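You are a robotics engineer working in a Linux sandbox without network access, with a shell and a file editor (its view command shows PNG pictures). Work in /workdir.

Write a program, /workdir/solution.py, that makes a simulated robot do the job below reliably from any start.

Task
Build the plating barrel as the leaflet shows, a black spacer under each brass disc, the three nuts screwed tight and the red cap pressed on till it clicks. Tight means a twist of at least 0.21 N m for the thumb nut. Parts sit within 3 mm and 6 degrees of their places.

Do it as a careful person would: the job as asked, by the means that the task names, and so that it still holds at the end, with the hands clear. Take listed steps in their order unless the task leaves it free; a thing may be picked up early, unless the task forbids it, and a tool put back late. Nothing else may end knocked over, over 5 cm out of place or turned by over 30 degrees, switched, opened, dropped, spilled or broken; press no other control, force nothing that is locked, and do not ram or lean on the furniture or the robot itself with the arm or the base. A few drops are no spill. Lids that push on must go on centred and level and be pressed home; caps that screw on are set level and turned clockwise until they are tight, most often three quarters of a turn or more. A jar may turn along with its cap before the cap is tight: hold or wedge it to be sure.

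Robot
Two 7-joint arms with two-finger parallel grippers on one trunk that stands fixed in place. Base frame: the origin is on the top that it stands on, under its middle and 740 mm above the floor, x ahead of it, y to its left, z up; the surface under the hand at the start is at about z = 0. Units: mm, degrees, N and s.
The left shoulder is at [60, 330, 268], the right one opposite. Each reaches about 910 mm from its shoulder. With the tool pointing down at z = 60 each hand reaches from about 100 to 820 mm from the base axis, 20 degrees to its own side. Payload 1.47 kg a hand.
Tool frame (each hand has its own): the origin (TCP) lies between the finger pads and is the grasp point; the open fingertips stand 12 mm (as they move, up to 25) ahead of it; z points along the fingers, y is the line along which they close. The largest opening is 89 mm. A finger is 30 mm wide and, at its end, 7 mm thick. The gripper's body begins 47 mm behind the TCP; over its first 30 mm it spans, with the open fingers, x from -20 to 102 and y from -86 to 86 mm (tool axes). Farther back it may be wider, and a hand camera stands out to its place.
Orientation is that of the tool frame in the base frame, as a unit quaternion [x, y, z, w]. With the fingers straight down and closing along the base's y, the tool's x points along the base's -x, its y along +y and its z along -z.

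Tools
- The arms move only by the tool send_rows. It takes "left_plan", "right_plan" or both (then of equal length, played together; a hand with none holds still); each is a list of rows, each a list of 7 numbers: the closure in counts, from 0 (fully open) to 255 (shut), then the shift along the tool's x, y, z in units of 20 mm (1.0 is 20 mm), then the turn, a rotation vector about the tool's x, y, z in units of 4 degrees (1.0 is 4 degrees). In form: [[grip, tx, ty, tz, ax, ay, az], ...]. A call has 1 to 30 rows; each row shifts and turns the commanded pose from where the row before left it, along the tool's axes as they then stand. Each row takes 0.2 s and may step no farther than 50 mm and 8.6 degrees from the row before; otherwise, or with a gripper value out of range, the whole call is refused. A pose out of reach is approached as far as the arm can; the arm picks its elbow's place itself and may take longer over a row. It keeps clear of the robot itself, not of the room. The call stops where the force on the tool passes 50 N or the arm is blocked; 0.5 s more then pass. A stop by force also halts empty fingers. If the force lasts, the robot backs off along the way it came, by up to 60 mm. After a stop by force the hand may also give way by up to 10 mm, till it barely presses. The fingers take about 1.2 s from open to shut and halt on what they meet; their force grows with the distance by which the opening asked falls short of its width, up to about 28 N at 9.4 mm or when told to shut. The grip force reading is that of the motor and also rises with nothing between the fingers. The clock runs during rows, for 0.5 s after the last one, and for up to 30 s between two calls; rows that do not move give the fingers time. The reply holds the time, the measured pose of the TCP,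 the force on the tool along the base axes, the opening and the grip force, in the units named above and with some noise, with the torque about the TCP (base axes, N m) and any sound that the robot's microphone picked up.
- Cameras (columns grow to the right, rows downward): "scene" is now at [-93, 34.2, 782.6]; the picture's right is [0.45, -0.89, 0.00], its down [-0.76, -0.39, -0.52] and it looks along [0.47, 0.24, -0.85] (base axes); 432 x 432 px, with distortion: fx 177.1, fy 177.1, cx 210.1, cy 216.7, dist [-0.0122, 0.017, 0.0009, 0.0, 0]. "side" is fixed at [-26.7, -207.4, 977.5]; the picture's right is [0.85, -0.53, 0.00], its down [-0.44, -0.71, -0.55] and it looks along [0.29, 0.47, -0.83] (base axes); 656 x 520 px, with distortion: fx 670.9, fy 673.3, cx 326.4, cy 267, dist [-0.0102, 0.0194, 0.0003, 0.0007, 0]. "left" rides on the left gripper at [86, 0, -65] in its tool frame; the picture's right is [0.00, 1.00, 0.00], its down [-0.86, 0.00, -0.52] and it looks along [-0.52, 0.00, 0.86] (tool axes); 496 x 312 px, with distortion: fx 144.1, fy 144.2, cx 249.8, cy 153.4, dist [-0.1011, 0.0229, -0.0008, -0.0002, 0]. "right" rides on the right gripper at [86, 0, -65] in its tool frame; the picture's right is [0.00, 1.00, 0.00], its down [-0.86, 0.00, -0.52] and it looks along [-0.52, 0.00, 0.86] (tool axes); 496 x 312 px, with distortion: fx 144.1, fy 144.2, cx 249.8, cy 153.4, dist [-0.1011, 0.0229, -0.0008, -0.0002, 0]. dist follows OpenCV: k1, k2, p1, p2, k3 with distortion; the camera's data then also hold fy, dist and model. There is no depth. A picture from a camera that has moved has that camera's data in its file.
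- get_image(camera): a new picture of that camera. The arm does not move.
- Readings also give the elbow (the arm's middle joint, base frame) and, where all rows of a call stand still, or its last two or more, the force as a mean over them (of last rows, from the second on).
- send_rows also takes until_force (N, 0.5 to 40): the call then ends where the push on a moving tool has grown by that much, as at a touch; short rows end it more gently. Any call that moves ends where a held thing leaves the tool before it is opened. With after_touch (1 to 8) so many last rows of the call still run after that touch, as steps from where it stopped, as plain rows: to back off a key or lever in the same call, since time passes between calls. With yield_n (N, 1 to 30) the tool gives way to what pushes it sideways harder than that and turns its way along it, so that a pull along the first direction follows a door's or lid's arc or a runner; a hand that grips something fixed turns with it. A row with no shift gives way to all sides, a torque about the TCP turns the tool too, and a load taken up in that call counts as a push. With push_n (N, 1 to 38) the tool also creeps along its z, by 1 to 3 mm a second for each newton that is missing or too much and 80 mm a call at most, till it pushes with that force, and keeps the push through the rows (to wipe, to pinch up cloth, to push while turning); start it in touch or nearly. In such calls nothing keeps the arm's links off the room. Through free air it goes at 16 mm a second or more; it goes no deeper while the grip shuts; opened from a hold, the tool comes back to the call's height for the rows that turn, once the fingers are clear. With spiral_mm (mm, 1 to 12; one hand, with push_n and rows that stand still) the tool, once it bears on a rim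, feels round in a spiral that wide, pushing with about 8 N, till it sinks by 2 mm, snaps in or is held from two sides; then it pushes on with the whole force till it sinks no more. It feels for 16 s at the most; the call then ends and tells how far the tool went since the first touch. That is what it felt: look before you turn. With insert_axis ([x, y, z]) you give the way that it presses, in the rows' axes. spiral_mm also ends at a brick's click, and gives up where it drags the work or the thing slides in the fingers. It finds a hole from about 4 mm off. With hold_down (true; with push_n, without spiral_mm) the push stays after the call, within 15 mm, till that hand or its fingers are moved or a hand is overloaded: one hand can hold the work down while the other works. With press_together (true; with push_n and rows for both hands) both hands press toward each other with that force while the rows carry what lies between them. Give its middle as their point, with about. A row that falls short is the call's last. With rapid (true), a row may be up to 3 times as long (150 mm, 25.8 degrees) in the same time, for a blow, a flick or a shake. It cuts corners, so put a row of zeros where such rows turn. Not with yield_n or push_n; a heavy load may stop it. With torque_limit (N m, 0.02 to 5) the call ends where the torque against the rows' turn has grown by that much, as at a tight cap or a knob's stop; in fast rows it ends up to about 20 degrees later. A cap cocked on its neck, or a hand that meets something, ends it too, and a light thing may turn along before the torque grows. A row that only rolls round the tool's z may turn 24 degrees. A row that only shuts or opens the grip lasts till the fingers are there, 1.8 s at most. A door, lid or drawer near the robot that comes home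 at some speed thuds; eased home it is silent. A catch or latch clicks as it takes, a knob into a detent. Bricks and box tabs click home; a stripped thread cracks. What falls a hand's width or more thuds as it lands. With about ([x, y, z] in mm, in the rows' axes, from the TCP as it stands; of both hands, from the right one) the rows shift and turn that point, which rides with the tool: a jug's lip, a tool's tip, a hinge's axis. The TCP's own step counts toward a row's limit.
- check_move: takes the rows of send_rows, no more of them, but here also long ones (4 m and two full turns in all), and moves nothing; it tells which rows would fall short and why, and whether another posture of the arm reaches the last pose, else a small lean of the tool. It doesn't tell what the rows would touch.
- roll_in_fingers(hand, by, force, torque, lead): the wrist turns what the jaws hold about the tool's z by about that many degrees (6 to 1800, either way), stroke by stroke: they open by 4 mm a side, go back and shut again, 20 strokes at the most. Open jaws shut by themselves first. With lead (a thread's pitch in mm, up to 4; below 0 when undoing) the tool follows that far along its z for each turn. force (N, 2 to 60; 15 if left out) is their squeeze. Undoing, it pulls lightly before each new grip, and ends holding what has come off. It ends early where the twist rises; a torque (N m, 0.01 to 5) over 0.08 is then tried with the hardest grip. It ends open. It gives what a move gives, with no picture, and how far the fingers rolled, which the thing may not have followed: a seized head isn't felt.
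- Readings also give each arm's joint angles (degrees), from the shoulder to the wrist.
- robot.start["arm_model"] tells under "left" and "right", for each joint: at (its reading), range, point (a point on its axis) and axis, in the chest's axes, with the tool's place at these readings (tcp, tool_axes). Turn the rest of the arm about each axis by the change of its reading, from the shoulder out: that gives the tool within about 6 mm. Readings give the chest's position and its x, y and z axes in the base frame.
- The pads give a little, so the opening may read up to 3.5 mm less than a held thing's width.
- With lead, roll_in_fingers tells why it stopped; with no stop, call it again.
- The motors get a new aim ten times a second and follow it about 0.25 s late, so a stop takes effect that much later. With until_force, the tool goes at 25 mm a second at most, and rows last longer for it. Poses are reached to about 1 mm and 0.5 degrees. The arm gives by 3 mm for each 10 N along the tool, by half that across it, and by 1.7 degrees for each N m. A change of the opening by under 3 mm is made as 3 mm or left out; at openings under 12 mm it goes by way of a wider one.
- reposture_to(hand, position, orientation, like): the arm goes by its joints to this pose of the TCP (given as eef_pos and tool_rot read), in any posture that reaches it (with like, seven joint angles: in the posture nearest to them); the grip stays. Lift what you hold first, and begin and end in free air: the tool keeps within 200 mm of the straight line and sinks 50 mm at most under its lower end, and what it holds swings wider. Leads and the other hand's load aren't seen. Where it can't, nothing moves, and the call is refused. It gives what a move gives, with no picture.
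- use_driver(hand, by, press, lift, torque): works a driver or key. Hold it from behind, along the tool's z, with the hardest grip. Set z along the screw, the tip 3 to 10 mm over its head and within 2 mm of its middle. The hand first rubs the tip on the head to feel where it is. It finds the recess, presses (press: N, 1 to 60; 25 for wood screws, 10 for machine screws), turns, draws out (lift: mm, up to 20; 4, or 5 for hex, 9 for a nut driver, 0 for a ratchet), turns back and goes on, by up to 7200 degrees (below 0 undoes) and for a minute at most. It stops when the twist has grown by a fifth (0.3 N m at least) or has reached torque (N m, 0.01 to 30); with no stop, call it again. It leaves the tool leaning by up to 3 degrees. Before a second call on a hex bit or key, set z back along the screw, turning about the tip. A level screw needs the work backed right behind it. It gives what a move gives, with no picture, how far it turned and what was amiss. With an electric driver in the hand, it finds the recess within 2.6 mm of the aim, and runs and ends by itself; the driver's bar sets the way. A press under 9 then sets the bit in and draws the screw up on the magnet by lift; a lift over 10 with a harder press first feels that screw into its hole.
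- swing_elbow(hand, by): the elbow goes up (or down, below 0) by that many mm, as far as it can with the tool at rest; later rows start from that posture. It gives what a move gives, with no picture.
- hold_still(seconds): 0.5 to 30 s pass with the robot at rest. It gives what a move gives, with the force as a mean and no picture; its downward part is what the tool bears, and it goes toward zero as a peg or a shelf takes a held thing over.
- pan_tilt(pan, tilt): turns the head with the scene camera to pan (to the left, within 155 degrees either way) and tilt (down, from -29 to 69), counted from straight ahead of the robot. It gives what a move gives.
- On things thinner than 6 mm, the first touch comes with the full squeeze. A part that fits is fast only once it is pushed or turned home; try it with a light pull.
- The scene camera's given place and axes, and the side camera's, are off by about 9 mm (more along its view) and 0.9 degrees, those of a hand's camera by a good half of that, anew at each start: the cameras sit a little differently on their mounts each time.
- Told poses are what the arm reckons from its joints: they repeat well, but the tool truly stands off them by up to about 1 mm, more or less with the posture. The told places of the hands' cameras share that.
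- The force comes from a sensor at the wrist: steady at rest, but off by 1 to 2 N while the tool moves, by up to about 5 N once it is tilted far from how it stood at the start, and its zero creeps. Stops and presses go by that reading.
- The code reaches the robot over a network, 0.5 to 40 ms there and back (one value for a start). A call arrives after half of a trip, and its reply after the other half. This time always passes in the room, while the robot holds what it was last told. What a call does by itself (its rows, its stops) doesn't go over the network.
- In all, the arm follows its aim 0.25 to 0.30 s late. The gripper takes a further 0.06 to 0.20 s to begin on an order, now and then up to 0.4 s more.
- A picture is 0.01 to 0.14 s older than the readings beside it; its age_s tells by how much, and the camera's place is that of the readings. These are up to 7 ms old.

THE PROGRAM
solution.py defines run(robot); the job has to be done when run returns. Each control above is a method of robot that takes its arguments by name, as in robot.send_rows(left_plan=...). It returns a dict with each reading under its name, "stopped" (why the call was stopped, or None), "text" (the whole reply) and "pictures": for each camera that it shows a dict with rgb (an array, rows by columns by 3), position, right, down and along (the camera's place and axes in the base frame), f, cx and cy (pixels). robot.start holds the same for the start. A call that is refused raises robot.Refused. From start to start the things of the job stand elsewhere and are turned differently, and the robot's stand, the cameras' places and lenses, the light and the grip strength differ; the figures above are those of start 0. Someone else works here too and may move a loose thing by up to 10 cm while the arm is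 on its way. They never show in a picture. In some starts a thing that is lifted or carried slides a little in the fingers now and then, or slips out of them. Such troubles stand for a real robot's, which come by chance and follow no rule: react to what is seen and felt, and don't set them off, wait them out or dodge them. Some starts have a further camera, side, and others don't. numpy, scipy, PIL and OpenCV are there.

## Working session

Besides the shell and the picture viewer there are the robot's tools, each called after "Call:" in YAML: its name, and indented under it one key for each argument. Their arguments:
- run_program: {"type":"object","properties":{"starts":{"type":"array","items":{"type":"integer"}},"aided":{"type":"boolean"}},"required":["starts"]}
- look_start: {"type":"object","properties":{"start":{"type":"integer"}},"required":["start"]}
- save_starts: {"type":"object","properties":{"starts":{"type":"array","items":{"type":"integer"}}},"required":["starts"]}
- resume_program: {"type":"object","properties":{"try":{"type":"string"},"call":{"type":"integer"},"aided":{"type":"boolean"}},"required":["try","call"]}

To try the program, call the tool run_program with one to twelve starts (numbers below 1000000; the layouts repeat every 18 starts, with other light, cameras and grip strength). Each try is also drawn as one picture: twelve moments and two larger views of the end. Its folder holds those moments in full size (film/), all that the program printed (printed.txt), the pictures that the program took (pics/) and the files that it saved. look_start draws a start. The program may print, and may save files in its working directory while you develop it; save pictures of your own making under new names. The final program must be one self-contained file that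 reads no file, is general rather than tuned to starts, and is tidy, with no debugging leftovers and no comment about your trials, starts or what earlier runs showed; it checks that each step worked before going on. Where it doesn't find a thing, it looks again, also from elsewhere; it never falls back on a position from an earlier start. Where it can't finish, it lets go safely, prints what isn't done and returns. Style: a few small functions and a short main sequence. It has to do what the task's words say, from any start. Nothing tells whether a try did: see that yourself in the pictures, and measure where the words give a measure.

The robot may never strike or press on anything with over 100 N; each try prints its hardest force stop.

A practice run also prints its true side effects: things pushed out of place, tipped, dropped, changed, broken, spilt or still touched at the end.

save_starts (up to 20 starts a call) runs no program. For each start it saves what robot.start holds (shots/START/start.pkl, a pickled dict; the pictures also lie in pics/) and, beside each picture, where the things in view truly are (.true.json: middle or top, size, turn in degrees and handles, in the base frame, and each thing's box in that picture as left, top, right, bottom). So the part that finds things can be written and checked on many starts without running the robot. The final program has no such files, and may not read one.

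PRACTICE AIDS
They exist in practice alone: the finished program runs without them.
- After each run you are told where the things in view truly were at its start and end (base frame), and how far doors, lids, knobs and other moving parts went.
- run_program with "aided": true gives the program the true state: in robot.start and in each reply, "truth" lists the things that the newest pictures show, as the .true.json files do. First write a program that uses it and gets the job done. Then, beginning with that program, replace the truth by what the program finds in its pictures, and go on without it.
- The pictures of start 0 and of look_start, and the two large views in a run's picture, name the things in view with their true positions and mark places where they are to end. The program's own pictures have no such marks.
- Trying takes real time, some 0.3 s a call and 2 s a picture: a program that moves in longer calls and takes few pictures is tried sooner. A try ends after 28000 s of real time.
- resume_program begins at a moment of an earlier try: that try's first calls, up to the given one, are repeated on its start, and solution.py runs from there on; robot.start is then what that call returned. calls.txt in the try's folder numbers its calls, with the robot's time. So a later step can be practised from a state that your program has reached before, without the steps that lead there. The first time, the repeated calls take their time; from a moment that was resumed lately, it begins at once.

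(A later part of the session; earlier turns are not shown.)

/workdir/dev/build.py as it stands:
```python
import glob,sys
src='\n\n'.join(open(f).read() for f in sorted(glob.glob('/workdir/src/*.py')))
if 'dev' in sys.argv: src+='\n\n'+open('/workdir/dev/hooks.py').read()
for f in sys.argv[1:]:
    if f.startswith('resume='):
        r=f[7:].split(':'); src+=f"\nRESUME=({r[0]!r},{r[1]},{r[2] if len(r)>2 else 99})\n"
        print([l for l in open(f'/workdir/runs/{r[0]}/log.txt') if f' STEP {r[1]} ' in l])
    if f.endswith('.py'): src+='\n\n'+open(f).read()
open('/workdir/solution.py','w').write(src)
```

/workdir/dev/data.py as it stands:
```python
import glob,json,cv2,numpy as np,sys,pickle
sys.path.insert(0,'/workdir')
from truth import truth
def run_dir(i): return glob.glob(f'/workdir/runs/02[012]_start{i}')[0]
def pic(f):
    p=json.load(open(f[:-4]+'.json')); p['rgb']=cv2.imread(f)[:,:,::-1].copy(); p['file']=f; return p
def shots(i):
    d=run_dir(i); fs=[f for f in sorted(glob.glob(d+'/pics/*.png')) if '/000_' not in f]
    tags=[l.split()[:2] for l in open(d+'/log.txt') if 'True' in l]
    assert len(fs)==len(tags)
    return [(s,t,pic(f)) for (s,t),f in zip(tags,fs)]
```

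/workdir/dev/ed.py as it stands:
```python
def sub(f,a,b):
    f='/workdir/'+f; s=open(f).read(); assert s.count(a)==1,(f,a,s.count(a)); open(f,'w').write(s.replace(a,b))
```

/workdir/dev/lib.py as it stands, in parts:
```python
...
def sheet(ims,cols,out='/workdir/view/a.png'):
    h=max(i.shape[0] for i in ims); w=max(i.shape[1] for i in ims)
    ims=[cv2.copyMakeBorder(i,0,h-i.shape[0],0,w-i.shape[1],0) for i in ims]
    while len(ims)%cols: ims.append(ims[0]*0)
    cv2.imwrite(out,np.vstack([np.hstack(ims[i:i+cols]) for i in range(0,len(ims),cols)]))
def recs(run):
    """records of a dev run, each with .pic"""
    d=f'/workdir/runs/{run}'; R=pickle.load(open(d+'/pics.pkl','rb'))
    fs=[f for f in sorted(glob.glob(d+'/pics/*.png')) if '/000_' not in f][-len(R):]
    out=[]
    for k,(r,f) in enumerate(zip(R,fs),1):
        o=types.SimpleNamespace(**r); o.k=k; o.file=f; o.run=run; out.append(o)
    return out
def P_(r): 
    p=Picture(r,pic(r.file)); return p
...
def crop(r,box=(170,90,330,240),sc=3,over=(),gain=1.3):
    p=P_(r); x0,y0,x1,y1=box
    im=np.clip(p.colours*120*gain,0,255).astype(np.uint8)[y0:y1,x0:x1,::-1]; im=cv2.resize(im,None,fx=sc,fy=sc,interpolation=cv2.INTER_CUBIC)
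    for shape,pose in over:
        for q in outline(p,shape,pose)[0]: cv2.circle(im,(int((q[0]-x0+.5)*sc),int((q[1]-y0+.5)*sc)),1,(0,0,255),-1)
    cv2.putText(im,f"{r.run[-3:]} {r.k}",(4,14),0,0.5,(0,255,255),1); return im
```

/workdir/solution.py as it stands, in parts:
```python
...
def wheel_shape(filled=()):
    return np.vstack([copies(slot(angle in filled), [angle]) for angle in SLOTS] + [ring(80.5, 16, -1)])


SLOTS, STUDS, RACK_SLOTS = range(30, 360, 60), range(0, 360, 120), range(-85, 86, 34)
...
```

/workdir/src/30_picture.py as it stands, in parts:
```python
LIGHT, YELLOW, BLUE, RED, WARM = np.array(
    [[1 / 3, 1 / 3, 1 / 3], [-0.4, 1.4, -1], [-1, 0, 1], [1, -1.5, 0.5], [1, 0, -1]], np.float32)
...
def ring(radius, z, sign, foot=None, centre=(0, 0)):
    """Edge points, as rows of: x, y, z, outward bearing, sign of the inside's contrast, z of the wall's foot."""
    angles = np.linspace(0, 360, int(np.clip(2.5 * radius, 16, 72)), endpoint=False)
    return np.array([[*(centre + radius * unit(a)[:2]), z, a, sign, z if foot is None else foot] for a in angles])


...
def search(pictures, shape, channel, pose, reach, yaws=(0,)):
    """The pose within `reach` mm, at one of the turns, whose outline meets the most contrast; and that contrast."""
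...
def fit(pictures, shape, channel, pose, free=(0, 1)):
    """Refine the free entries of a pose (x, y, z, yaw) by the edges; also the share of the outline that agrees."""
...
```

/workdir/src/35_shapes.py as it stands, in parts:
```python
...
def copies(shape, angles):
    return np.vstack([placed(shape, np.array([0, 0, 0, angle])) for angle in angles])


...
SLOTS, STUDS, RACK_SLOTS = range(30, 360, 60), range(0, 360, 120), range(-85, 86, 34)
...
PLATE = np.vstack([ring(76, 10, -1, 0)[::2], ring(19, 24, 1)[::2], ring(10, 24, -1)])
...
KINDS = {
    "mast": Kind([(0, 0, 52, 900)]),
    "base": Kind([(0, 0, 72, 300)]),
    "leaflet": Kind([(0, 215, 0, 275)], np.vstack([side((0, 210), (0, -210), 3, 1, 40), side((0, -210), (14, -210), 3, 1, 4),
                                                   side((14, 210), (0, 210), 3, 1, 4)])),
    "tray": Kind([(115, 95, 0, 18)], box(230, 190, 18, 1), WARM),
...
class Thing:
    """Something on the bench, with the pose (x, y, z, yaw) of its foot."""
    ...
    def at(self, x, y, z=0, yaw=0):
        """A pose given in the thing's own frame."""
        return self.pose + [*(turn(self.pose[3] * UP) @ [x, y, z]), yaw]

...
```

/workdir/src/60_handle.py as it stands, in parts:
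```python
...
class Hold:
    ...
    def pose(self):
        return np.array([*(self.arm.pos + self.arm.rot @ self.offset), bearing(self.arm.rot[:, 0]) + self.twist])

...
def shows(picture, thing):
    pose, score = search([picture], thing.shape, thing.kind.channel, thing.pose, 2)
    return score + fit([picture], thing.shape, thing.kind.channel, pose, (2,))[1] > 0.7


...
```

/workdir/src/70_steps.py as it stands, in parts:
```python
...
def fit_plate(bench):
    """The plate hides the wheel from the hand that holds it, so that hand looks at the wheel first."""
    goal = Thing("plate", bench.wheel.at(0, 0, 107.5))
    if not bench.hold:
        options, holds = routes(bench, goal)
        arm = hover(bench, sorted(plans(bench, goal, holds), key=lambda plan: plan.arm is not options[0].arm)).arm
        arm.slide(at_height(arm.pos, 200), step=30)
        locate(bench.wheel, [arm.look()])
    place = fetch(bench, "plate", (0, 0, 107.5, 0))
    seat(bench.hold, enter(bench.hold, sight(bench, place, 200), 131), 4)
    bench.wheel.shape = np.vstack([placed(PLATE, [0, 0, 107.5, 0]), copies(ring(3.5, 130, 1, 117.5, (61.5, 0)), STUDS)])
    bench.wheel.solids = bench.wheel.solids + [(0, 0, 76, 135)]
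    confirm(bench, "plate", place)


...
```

```bash
cd /workdir && cat dev/hooks.py dev/lg.sh dev/ed.py dev/lib.py dev/t30.py; ls runs | tail -30; ls dev
```

```text
# executed after src in the same namespace: logging for development runs
import time,pickle,traceback,functools
np.set_printoptions(suppress=True,precision=1,linewidth=200)
DEV=dict(t=0,n=0,truth=None,pics=[])
def log(*a):
    with open('log.txt','a') as f: print(f"{DEV['t']:6.1f} #{DEV['n']}",*a,file=f)
def short(rep):
    s=rep.get('stopped') or ''
    s='FORCE' if 'as much as was asked' in s else 'LEFT' if 'left the tool' in s else 'TORQUE' if 'torque grew' in s else s[:120]
    return s+' '.join(l[:200] for l in rep['text'].split('\n') if 'short' in l and not l.startswith('stopped'))
class Spy:
    def __init__(s,robot): s.r=robot; s.start=robot.start; s.Refused=robot.Refused
    def __getattr__(s,name):
        f=getattr(s.r,name)
        def g(**k):
            DEV['n']+=1
            try: rep=f(**k)
            except s.Refused as e:
                DEV['n']-=1; log('  refused',name,str(e)[:150]); raise
            DEV['t']=rep.get('time',DEV['t'])
            if rep.get('truth') is not None and name=='get_image': DEV['truth']=rep['truth']
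            if name=='check_move':
                if 'fall short' in rep['text']: log('  short',rep['text'][:160].replace('\n',' '))
            elif name!='get_image':
                h=k.get('hand') or ('left' if 'left_plan' in k else 'right' if 'right_plan' in k else DEV['bench'].working.side)
                with open('moves.txt','a') as o: print(f"{DEV['t']:6.1f} #{DEV['n']}",name[:4],h[0],np.array(rep[h+'_eef_pos']),'F',np.array(rep[h+'_contact_force']),'T',rep[h+'_torque'],'op',rep[h+'_opening'],{a:b for a,b in k.items() if a in('until_force','push_n','torque_limit')} or '',rep.get('heard') or '',short(rep),file=o)
                if short(rep) or rep.get('heard'): log('  !',h[0],np.array(rep[h+'_eef_pos']),'F',np.array(rep[h+'_contact_force']),'T',rep[h+'_torque'],'op',rep[h+'_opening'],rep.get('heard') or '',short(rep))
            return rep
        return g
def true_near(name,pose):
    T=DEV['truth']
    if not T: return None
    T=T['things'] if isinstance(T,dict) else T
    c=[t for t in T if name in t['name']]
    if not c: return None
    t=min(c,key=lambda t:np.linalg.norm(np.array(t['centre'])-pose[:3]))
    return np.array([*t['centre'][:2],t['foot_top_z'][0],t['yaw'],t['tilt']],float)
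_look=Arm.look
def look(self):
    p=_look(self); hold=DEV['bench'].hold; tag=[f.name for f in traceback.extract_stack()[-3:-1]]
    rec=dict(n=DEV['n'],side=self.side,pos=self.pos,rot=self.rot,opening=float(self.opening),mount=self.mount,tag=tag,truth=DEV['truth'],
      things=[(t.name,t.pose.copy()) for t in DEV['bench'].things] if 'bench' in DEV else [],hold=None)
    if hold is not None and self.grip==255:
        rec['hold']=(hold.thing.name,hold.pose(),hold.lean); t=true_near(hold.thing.name,hold.pose())
        if t is not None: log('  inhand',hold.thing.name,'true-est(tool)',(t[:3]-hold.pose()[:3])@self.rot,'tilt',t[4],'op',self.opening)
    DEV['pics'].append(rec); pickle.dump(DEV['pics'],open('pics.pkl','wb')); p.n=len(DEV['pics'])
    return p
Arm.look=look
def after(owner,name,fn):
    f=owner[name] if isinstance(owner,dict) else getattr(owner,name)
    @functools.wraps(f)
    def g(*a,**k):
        r=f(*a,**k); fn(r,*a,**k); return r
    if isinstance(owner,dict): owner[name]=g
    else: setattr(owner,name,g)
G_=globals()
after(Hold,'__init__',lambda r,s,*a:log('  held',s.thing.name,s.width))
after(Bench,'__init__',lambda r,s,*a:DEV.update(bench=s))
after(Bench,'survey',lambda r,s:log('survey',*[f"{t.name}{t.pose.astype(int)}" for t in s.things[3:] if t.name!='panel'],[a.mount for a in s.arms]))
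after(G_,'hover',lambda r,*a:log('hover',r.thing.name,r.arm.side[0],r.thing.pose[:3].astype(int),f"h={wrap(r.heading):.0f} lean={r.lean} cost={r.cost:.1f}"))
after(G_,'search',lambda r,*a,**k:DEV.update(score=r[1]))
after(G_,'fit',lambda r,*a,**k:DEV.update(support=r[1],fit=r[0]))
_locate=locate
def locate(thing,pictures,*a,**k):
    old=thing.pose.copy()
    try: _locate(thing,pictures,*a,**k)
    finally:
        t=true_near(thing.name,DEV['fit'])
        log('  locate',thing.name,f"pic{pictures[0].n}",'moved',(DEV['fit']-old)[[0,1,3]],f"score {DEV['score']:.2f} support {DEV['support']:.2f}",'' if t is None else f"err {wrap(DEV['fit']-t[:4],60)[[0,1,3]]}")
after(G_,'scan',lambda r,p,*a:log('  scan',f"pic{p.n} shift {r[0]:.1f} score {r[1]:.2f}"))
after(Hold,'measure',lambda r,s,p:log('  offset',s.thing.name,s.offset))
after(Hold,'touches',lambda r,s,z:log('  touches',s.offset))
after(G_,'tighten',lambda r,a,rest:log(f"  tighten {r:.2f} rest {rest:.2f} z {a.pos[2]:.1f}"))
after(G_,'sweep',lambda r,*a:log('  sweep',np.array(r)))
after(G_,'shows',lambda r,p,t:log('  shows',t.name,f"pic{p.n} {DEV['score']:.2f}+{DEV['support']:.2f} dz {DEV['fit'][2]-t.pose[2]:.1f}",'true',true_near(t.name,t.pose)))
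after(Bench,'find_again',lambda r,s,t:log('FOUND',t.name,t.pose,f"true {true_near(t.name,t.pose)}"))
_init=Trouble.__init__
def _ti(s,*a): _init(s,*a); log('TROUBLE',*a,[f.name for f in traceback.extract_stack()[-5:-1]])
Trouble.__init__=_ti
RESUME=None
_persist=persist
def persist(bench,step,*details):
    DEV['step']=DEV.get('step',-1)+1
    if RESUME:
        if DEV['step']==0: restore(bench,*RESUME)
        if DEV['step']<RESUME[1]: return
        if DEV['step']>RESUME[2]: raise GiveUp('dev stop')
    elif DEV['step']==0: pickle.dump({k:bench.arms[0].robot.start[k] for k in('arm_model','chest position')},open('model.pkl','wb'))
    log('STEP',DEV['step'],step.__name__,*details)
    if DEV['step']: pickle.dump(dict(things=[(t.name,t.pose,t.shape) for t in bench.things],home=bench.home,mounts=[a.mount for a in bench.arms],grips=[a.grip for a in bench.arms],working=bench.arms.index(bench.working)),open(f"step{DEV['step']}.pkl",'wb'))
    return _persist(bench,step,*details)
def restore(bench,run,step,last):
    S=pickle.load(open(f'/workdir/runs/{run}/step{step}.pkl','rb')); bench.things=[]
    for name,pose,shape in S['things']: t=Thing(name,pose); t.shape=shape if name=='wheel' else t.shape; bench.things.append(t)
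    bench.wheel=bench.named('wheel')[0]; bench.home=S.get('home',bench.wheel.pose[:3].copy()); bench.working=bench.arms[S['working']]
    for a,m,g in zip(bench.arms,S['mounts'],S['grips']): a.mount,a.grip=m,g
_run=run
def run(robot):
    if RESUME:
        M=pickle.load(open(f'/workdir/runs/{RESUME[0]}/model.pkl','rb')); robot.start.update(M); pickle.dump(M,open('model.pkl','wb'))
    try: _run(Spy(robot))
    except Exception: log(traceback.format_exc()); print(traceback.format_exc()[-600:])
    log('end cpu',time.process_time())
#!/bin/bash
# usage: lg.sh run [from_time] [to_time] : compact log
awk -v t0=${2:-0} -v t1=${3:-1e9} '($1+0>=t0 && $1+0<=t1) || $1+0==0' /workdir/runs/$1/log.txt | sed -e 's/stopped in row \([0-9]*\) ([a-z]* hand): the force on the tool changed.*was asked; the c/F@\1/' -e 's/  */ /g' | cut -c1-${4:-170}
def sub(f,a,b):
    f='/workdir/'+f; s=open(f).read(); assert s.count(a)==1,(f,a,s.count(a)); open(f,'w').write(s.replace(a,b))
import sys,glob,types,time,pickle
sys.path.insert(0,'/workdir/dev')
for _f in sorted(glob.glob('/workdir/src/*.py')): exec(compile(open(_f).read(),_f,'exec'))
from data import *
np.set_printoptions(suppress=True,precision=2,linewidth=170)
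def wheel_truth(i):
    t=[t for t in truth(i) if 'wheel' in t['name']][0]; return np.array([*t['centre'][:2],0,t['yaw']],float)
def load(i,mounts=None):
    A={s:types.SimpleNamespace(side=s,mount=np.zeros(6) if mounts is None else mounts[i,s]) for s in('left','right')}
    return A,[(s,t,Picture(A[s],p)) for s,t,p in shots(i)]
def draw(p,shape,pose,box=None,sc=5,gain=1.0):
    im=np.clip(p.colours*120*gain,0,255).astype(np.uint8)[:,:,::-1]
    px,n=outline(p,shape,pose)
    c=px.mean(0); h=box or int(abs(px-c).max()+8); x0,y0=int(c[0]-h),int(c[1]-h)
    im=cv2.copyMakeBorder(im,200,200,200,200,0)[y0+200:y0+200+2*h,x0+200:x0+200+2*h]
    im=cv2.resize(im,None,fx=sc,fy=sc,interpolation=cv2.INTER_CUBIC)
    for q in px: cv2.circle(im,(int((q[0]-x0+.5)*sc),int((q[1]-y0+.5)*sc)),1,(0,0,255),-1)
    return im
def sheet(ims,cols,out='/workdir/view/a.png'):
    h=max(i.shape[0] for i in ims); w=max(i.shape[1] for i in ims)
    ims=[cv2.copyMakeBorder(i,0,h-i.shape[0],0,w-i.shape[1],0) for i in ims]
    while len(ims)%cols: ims.append(ims[0]*0)
    cv2.imwrite(out,np.vstack([np.hstack(ims[i:i+cols]) for i in range(0,len(ims),cols)]))
def recs(run):
    """records of a dev run, each with .pic"""
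    d=f'/workdir/runs/{run}'; R=pickle.load(open(d+'/pics.pkl','rb'))
    fs=[f for f in sorted(glob.glob(d+'/pics/*.png')) if '/000_' not in f][-len(R):]
    out=[]
    for k,(r,f) in enumerate(zip(R,fs),1):
        o=types.SimpleNamespace(**r); o.k=k; o.file=f; o.run=run; out.append(o)
    return out
def P_(r): 
    p=Picture(r,pic(r.file)); return p
def tru(r,name,pose):
    T=r.truth; T=T['things'] if isinstance(T,dict) else T
    c=[t for t in T if name in t['name']]
    if not c: return None
    t=min(c,key=lambda t:np.linalg.norm(np.array(t['centre'][:2])-pose[:2])+abs(t['foot_top_z'][0]-pose[2]))
    return np.array([*t['centre'][:2],t['foot_top_z'][0],t['yaw'],t['tilt']],float)
def crop(r,box=(170,90,330,240),sc=3,over=(),gain=1.3):
    p=P_(r); x0,y0,x1,y1=box
    im=np.clip(p.colours*120*gain,0,255).astype(np.uint8)[y0:y1,x0:x1,::-1]; im=cv2.resize(im,None,fx=sc,fy=sc,interpolation=cv2.INTER_CUBIC)
    for shape,pose in over:
        for q in outline(p,shape,pose)[0]: cv2.circle(im,(int((q[0]-x0+.5)*sc),int((q[1]-y0+.5)*sc)),1,(0,0,255),-1)
    cv2.putText(im,f"{r.run[-3:]} {r.k}",(4,14),0,0.5,(0,255,255),1); return im
from lib import *
def shows(p,name,pose):
    k=KINDS[name]; q,sc=search([p],k.shape,k.channel,pose,2); q,su=fit([p],k.shape,k.channel,q,(2,)); return f"{sc:.2f}/{su:.2f}/{q[2]-pose[2]:+.0f}"
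seq=[('rod',(0,0,16,0))]+[(n,(0,0,z+24*l,0)) for l in range(3) for n,z in(('spacer',30),('disc',46))]+[('panel',(*52*unit(a)[:2],16,a+90)) for a in SLOTS]+[('plate',(0,0,107.5,0)),('nut',(61.5,0,117.5,0))]
for run in('024_start13','024_start5','024_start2','024_start7'):
    R=[r for r in recs(run) if 'confirm' in r.tag]; o=[]
    for i,r in enumerate(R):
        w=Thing('wheel',[p for n,p in r.things if n=='wheel'][0]); p=P_(r)
        o.append(f"{seq[i][0][:3]} {shows(p,seq[i][0],w.at(*seq[i][1]))} [{shows(p,seq[i+1][0],w.at(*seq[i+1][1])) if i+1<len(seq) else ''}]")
    print(run,*o,sep='\n  ')
021_start1
021_start2
021_start3
021_start4
021_start5
021_start6
021_start7
021_start8
021_start9
022_start10
022_start11
022_start12
022_start13
022_start14
022_start15
022_start16
022_start17
023_start13
023_start5
023_start9
024_start13
024_start2
024_start5
024_start7
025_start13
026_start13
027_start13
028_start13
029_start13
030_start13
__pycache__
ba.py
base0.py
build.py
data.py
ed.py
exp.py
geo.py
hooks.py
kin.py
leaf.pkl
lg.sh
lib.py
m0.pkl
m1.pkl
mk.py
mock.py
mot.py
scenes.pkl
t1.py
t10.py
t11.py
t12.py
t13.py
t14.py
t15.py
t16.py
t17.py
t18.py
t19.py
t2.py
t20.py
t21.py
t22.py
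t23.py
t24.py
t25.py
t26.py
t27.py
t28.py
t29.py
t3.py
t30.py
t31.py
t32.py
t33.py
t34.py
t4.py
t5.py
t6.py
t7.py
t8.py
t9.py
x0left.npy
x1.py
x2.py
x3.py
x4.py
```

```bash
cd /workdir/dev && cat > t35.py <<'E'
from lib import *
def sh(p,shape,pose):
    q,sc=search([p],shape,LIGHT,pose,2); q,su=fit([p],shape,LIGHT,q,(2,)); return f"{sc:.2f}/{su:.2f}/{q[2]-pose[2]:+.0f}"
barrel=np.vstack([PLATE, copies(ring(3.5, 22.5, 1, 10, (61.5, 0)), STUDS)])
ims=[]
for run in('024_start13','024_start5','024_start2','024_start7'):
    R=[r for r in recs(run) if 'confirm' in r.tag]
    for r in R[-2:]:
        w=Thing('wheel',[p for n,p in r.things if n=='wheel'][0]); p=P_(r); pose=w.at(0,0,107.5)
        print(run,r.k,[sh(p,s,pose) for s in (KINDS['plate'].shape,PLATE,barrel,ring(76,10,-1,0),ring(76,10,0,0),ring(19,24,1),ring(19,24,0),ring(10,24,-1))])
    ims.append(crop(r,(130,0,370,240),2,[(barrel,pose)]))
sheet(ims,2)
E
python3 t35.py
```

```text
024_start13 64 ['0.05/0.24/+0', '0.03/0.17/-1', '0.08/0.21/-3', '0.08/0.14/+1', '0.14/0.15/-1', '-0.01/0.15/-0', '0.25/0.28/+1', '0.03/0.22/-3']
024_start13 68 ['0.23/0.36/+0', '0.45/0.59/-1', '0.51/0.61/-1', '0.35/0.48/-1', '0.52/0.55/-2', '0.38/0.64/-0', '0.38/0.66/-0', '0.73/0.68/+1']
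024_start5 51 ['0.08/0.25/-3', '0.05/0.20/-1', '0.20/0.26/-3', '0.04/0.15/-1', '0.18/0.23/-2', '0.10/0.29/-3', '0.28/0.38/-2', '0.12/0.26/-0']
024_start5 68 ['0.04/0.20/-2', '0.04/0.20/+1', '0.08/0.22/+0', '0.03/0.12/+3', '0.11/0.16/+2', '0.06/0.22/-0', '0.37/0.47/+0', '0.11/0.30/+1']
024_start2 54 ['0.01/0.15/-1', '0.09/0.22/+0', '0.21/0.19/-1', '0.09/0.22/-0', '0.22/0.30/-0', '0.13/0.26/-2', '0.24/0.38/-1', '0.11/0.30/-2']
024_start2 57 ['0.03/0.19/-2', '0.04/0.20/-1', '0.24/0.26/-2', '0.05/0.19/-1', '0.16/0.29/-0', '0.03/0.23/+1', '0.24/0.30/+0', '0.12/0.29/-0']
024_start7 55 ['-0.06/0.16/-2', '0.08/0.22/-4', '0.16/0.22/-3', '0.04/0.22/-4', '0.12/0.20/-3', '0.14/0.25/+3', '0.41/0.49/-2', '0.22/0.41/-1']
024_start7 58 ['0.02/0.24/-2', '0.08/0.21/-0', '0.11/0.27/-5', '0.04/0.16/-3', '0.14/0.29/-0', '0.09/0.22/+0', '0.35/0.37/-0', '0.14/0.27/-2']
```

View /workdir/view/a.png

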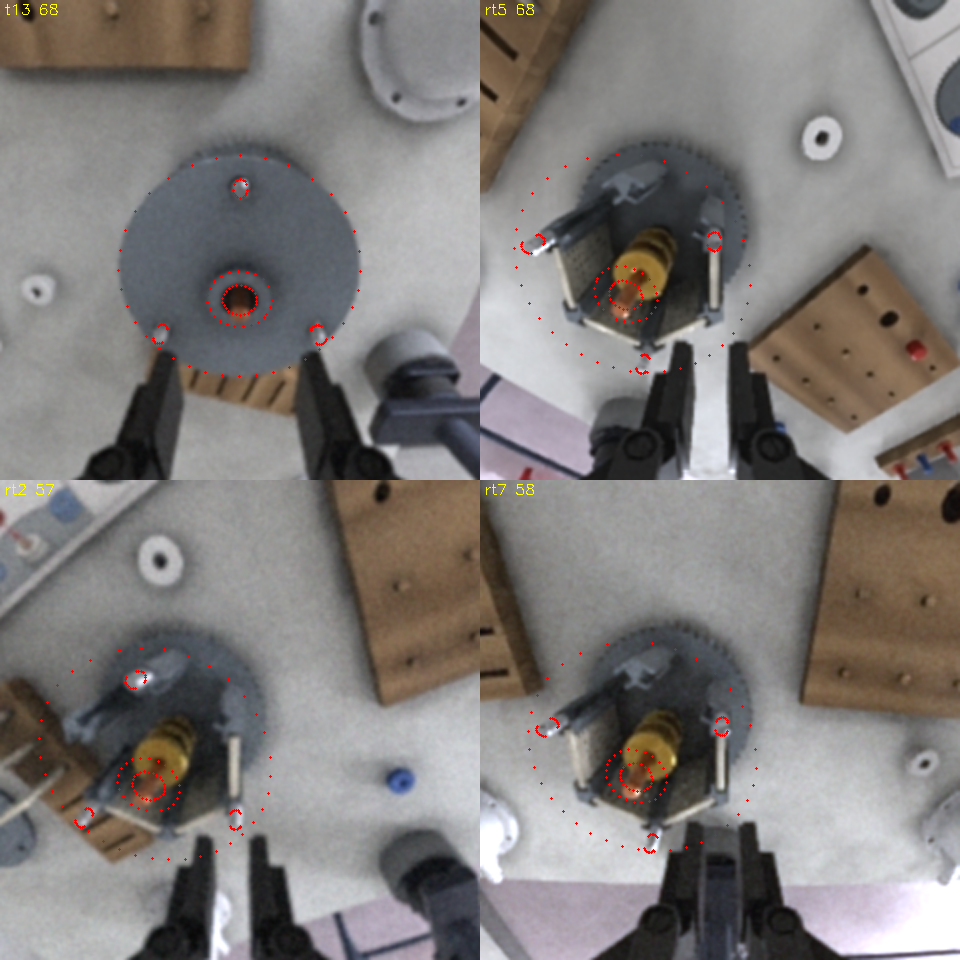

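```bash
cd /workdir && python3 - <<'E'
import sys; sys.path.insert(0,'dev')
from ed import sub
sub('src/60_handle.py','''    pose, score = search([picture], thing.shape, thing.kind.channel, thing.pose, 2)
    return score + fit([picture], thing.shape, thing.kind.channel, pose, (2,))[1] > 0.7''','''    shape = PLATE if thing.name == "plate" else thing.shape  # the studs fill the plate's holes
    pose, score = search([picture], shape, thing.kind.channel, thing.pose, 2)
    return score + fit([picture], shape, thing.kind.channel, pose, (2,))[1] > 0.7''')
sub('src/70_steps.py','''    goal = Thing("plate", bench.wheel.at(0, 0, 107.5))
    if not bench.hold:''','''    goal, bench.wheel.shape = Thing("plate", bench.wheel.at(0, 0, 107.5)), wheel_shape(SLOTS)
    if not bench.hold:''')
E
python3 dev/build.py dev && python3 -m py_compile solution.py && python3 -m pyflakes solution.py 2>/dev/null | head
```

```text
(no output)
```

Call:
run_program:
  starts: [0,1]
  aided: true

```text
start 0: the program ran to its end; ended at 1293 s after 909 calls; force stops 0; side effects: none; picture: runs/031_start0/film.png
truly, at the start (base frame, mm): barrel gear wheel middle [300.0, 238.0, 65.0], turned -91.0 degrees; punched panel middle [197.0, 415.0, 53.0], turned -77.0 degrees; punched panel middle [230.0, 423.0, 53.0], turned -77.0 degrees; punched panel middle [263.0, 431.0, 53.0], turned -77.0 degrees; punched panel middle [296.0, 438.0, 53.0], turned -77.0 degrees; punched panel middle [329.0, 446.0, 53.0], turned -77.0 degrees; punched panel middle [363.0, 454.0, 53.0], turned -77.0 degrees; contact rod middle [350.0, 55.0, 74.0], turned -90.0 degrees; spacer middle [432.0, 322.0, 8.0], turned -93.0 degrees; contact disc middle [429.0, 268.0, 4.0], turned -123.0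 degrees; spacer middle [447.0, 171.0, 8.0], turned 116.0 degrees; contact disc middle [288.0, -1.0, 22.0], turned -90.0 degrees; spacer middle [170.0, 223.0, 8.0], turned -7.0 degrees; contact disc middle [288.0, -57.0, 22.0], turned -90.0 degrees; end plate middle [237.0, 614.0, 12.0], turned 161.0 degrees; bearing bush middle [161.0, 284.0, 11.0], turned -16.0 degrees
truly, at the end (base frame, mm): barrel gear wheel middle [338.0, 237.0, 65.0], turned -95.0 degrees; punched panel middle [286.0, 242.0, 61.0], turned 85.0 degrees; punched panel middle [316.0, 285.0, 61.0], turned -155.0 degrees; punched panel middle [308.0, 195.0, 61.0], turned 145.0 degrees; punched panel middle [359.0, 190.0, 61.0], turned -156.0 degrees; punched panel middle [390.0, 232.0, 61.0], turned 85.0 degrees; punched panel middle [367.0, 280.0, 61.0], turned 145.0 degrees; contact rod middle [338.0, 238.0, 82.0], turned -63.0 degrees; spacer middle [338.0, 237.0, 62.0], turned -51.0 degrees; contact disc middle [338.0, 238.0, 98.0], turned -110.0 degrees; spacer middle [338.0, 237.0, 38.0], turned 129.0 degrees; contact disc middle [337.0, 237.0, 50.0], turned -57.0 degrees; spacer middle [338.0, 238.0, 86.0], turned 83.0 degrees; contact disc middle [337.0, 237.0, 74.0], turned -63.0 degrees; end plate middle [337.0, 237.0, 119.0], turned 24.0 degrees; bearing bush middle [442.0, 353.0, 11.0], turned 2.0 degrees
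Trouble: the bush is not where it should be.
Trouble: the left arm does not get down far enough.
Trouble: the left arm does not get down far enough.
Trouble: the left arm does not get down far enough.
Trouble: the bush is not where it should be.
Trouble: the bush will not go in.
Stopped because the bush will not go in. Not done: bush, cap.

start 1: the program ran to its end; ended at 320 s after 229 calls; force stops 0; side effects: none; picture: runs/031_start1/film.png
truly, at the start (base frame, mm): barrel gear wheel middle [316.0, 316.0, 65.0], turned -81.0 degrees; punched panel middle [112.0, 481.0, 53.0], turned -69.0 degrees; punched panel middle [144.0, 493.0, 53.0], turned -69.0 degrees; punched panel middle [176.0, 506.0, 53.0], turned -69.0 degrees; punched panel middle [207.0, 518.0, 53.0], turned -69.0 degrees; punched panel middle [239.0, 530.0, 53.0], turned -69.0 degrees; punched panel middle [271.0, 542.0, 53.0], turned -69.0 degrees; contact rod middle [358.0, 166.0, 74.0], turned -87.0 degrees; spacer middle [131.0, 199.0, 8.0], turned 72.0 degrees; contact disc middle [181.0, 243.0, 4.0], turned -173.0 degrees; spacer middle [183.0, 294.0, 8.0], turned -100.0 degrees; contact disc middle [299.0, 107.0, 22.0], turned -87.0 degrees; spacer middle [196.0, 337.0, 8.0], turned -59.0 degrees; contact disc middle [302.0, 51.0, 22.0], turned -87.0 degrees; end plate middle [168.0, 697.0, 12.0], turned -6.0 degrees; bearing bush middle [448.0, 141.0, 11.0], turned 116.0 degrees
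truly, at the end (base frame, mm): barrel gear wheel middle [316.0, 316.0, 65.0], turned -81.0 degrees; punched panel middle [112.0, 481.0, 53.0], turned -69.0 degrees; punched panel middle [144.0, 493.0, 53.0], turned -69.0 degrees; punched panel middle [176.0, 506.0, 53.0], turned -69.0 degrees; punched panel middle [207.0, 518.0, 53.0], turned -69.0 degrees; punched panel middle [239.0, 530.0, 53.0], turned -69.0 degrees; punched panel middle [271.0, 542.0, 53.0], turned -69.0 degrees; contact rod middle [316.0, 316.0, 82.0], turned -66.0 degrees; spacer middle [315.0, 316.0, 38.0], turned 127.0 degrees; contact disc middle [181.0, 243.0, 4.0], turned -173.0 degrees; spacer middle [315.0, 316.0, 62.0], turned -33.0 degrees; contact disc middle [316.0, 316.0, 50.0], turned -35.0 degrees; spacer middle [196.0, 337.0, 8.0], turned -59.0 degrees; contact disc middle [315.0, 316.0, 74.0], turned -47.0 degrees; end plate middle [168.0, 697.0, 12.0], turned -6.0 degrees; bearing bush middle [448.0, 141.0, 11.0], turned 116.0 degrees
Trouble: neither hand can get there.
Trouble: neither hand can get there.
Trouble: neither hand can get there.
Trouble: neither hand can get there.
Trouble: neither hand can get there.
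Trouble: neither hand can get there.
Stopped because neither hand can get there. Not done: spacer 3, disc 3, panel 1, panel 2, panel 3, panel 4, panel 5, panel 6, end plate, nut 1, nut 2, nut 3, bush, cap.
```

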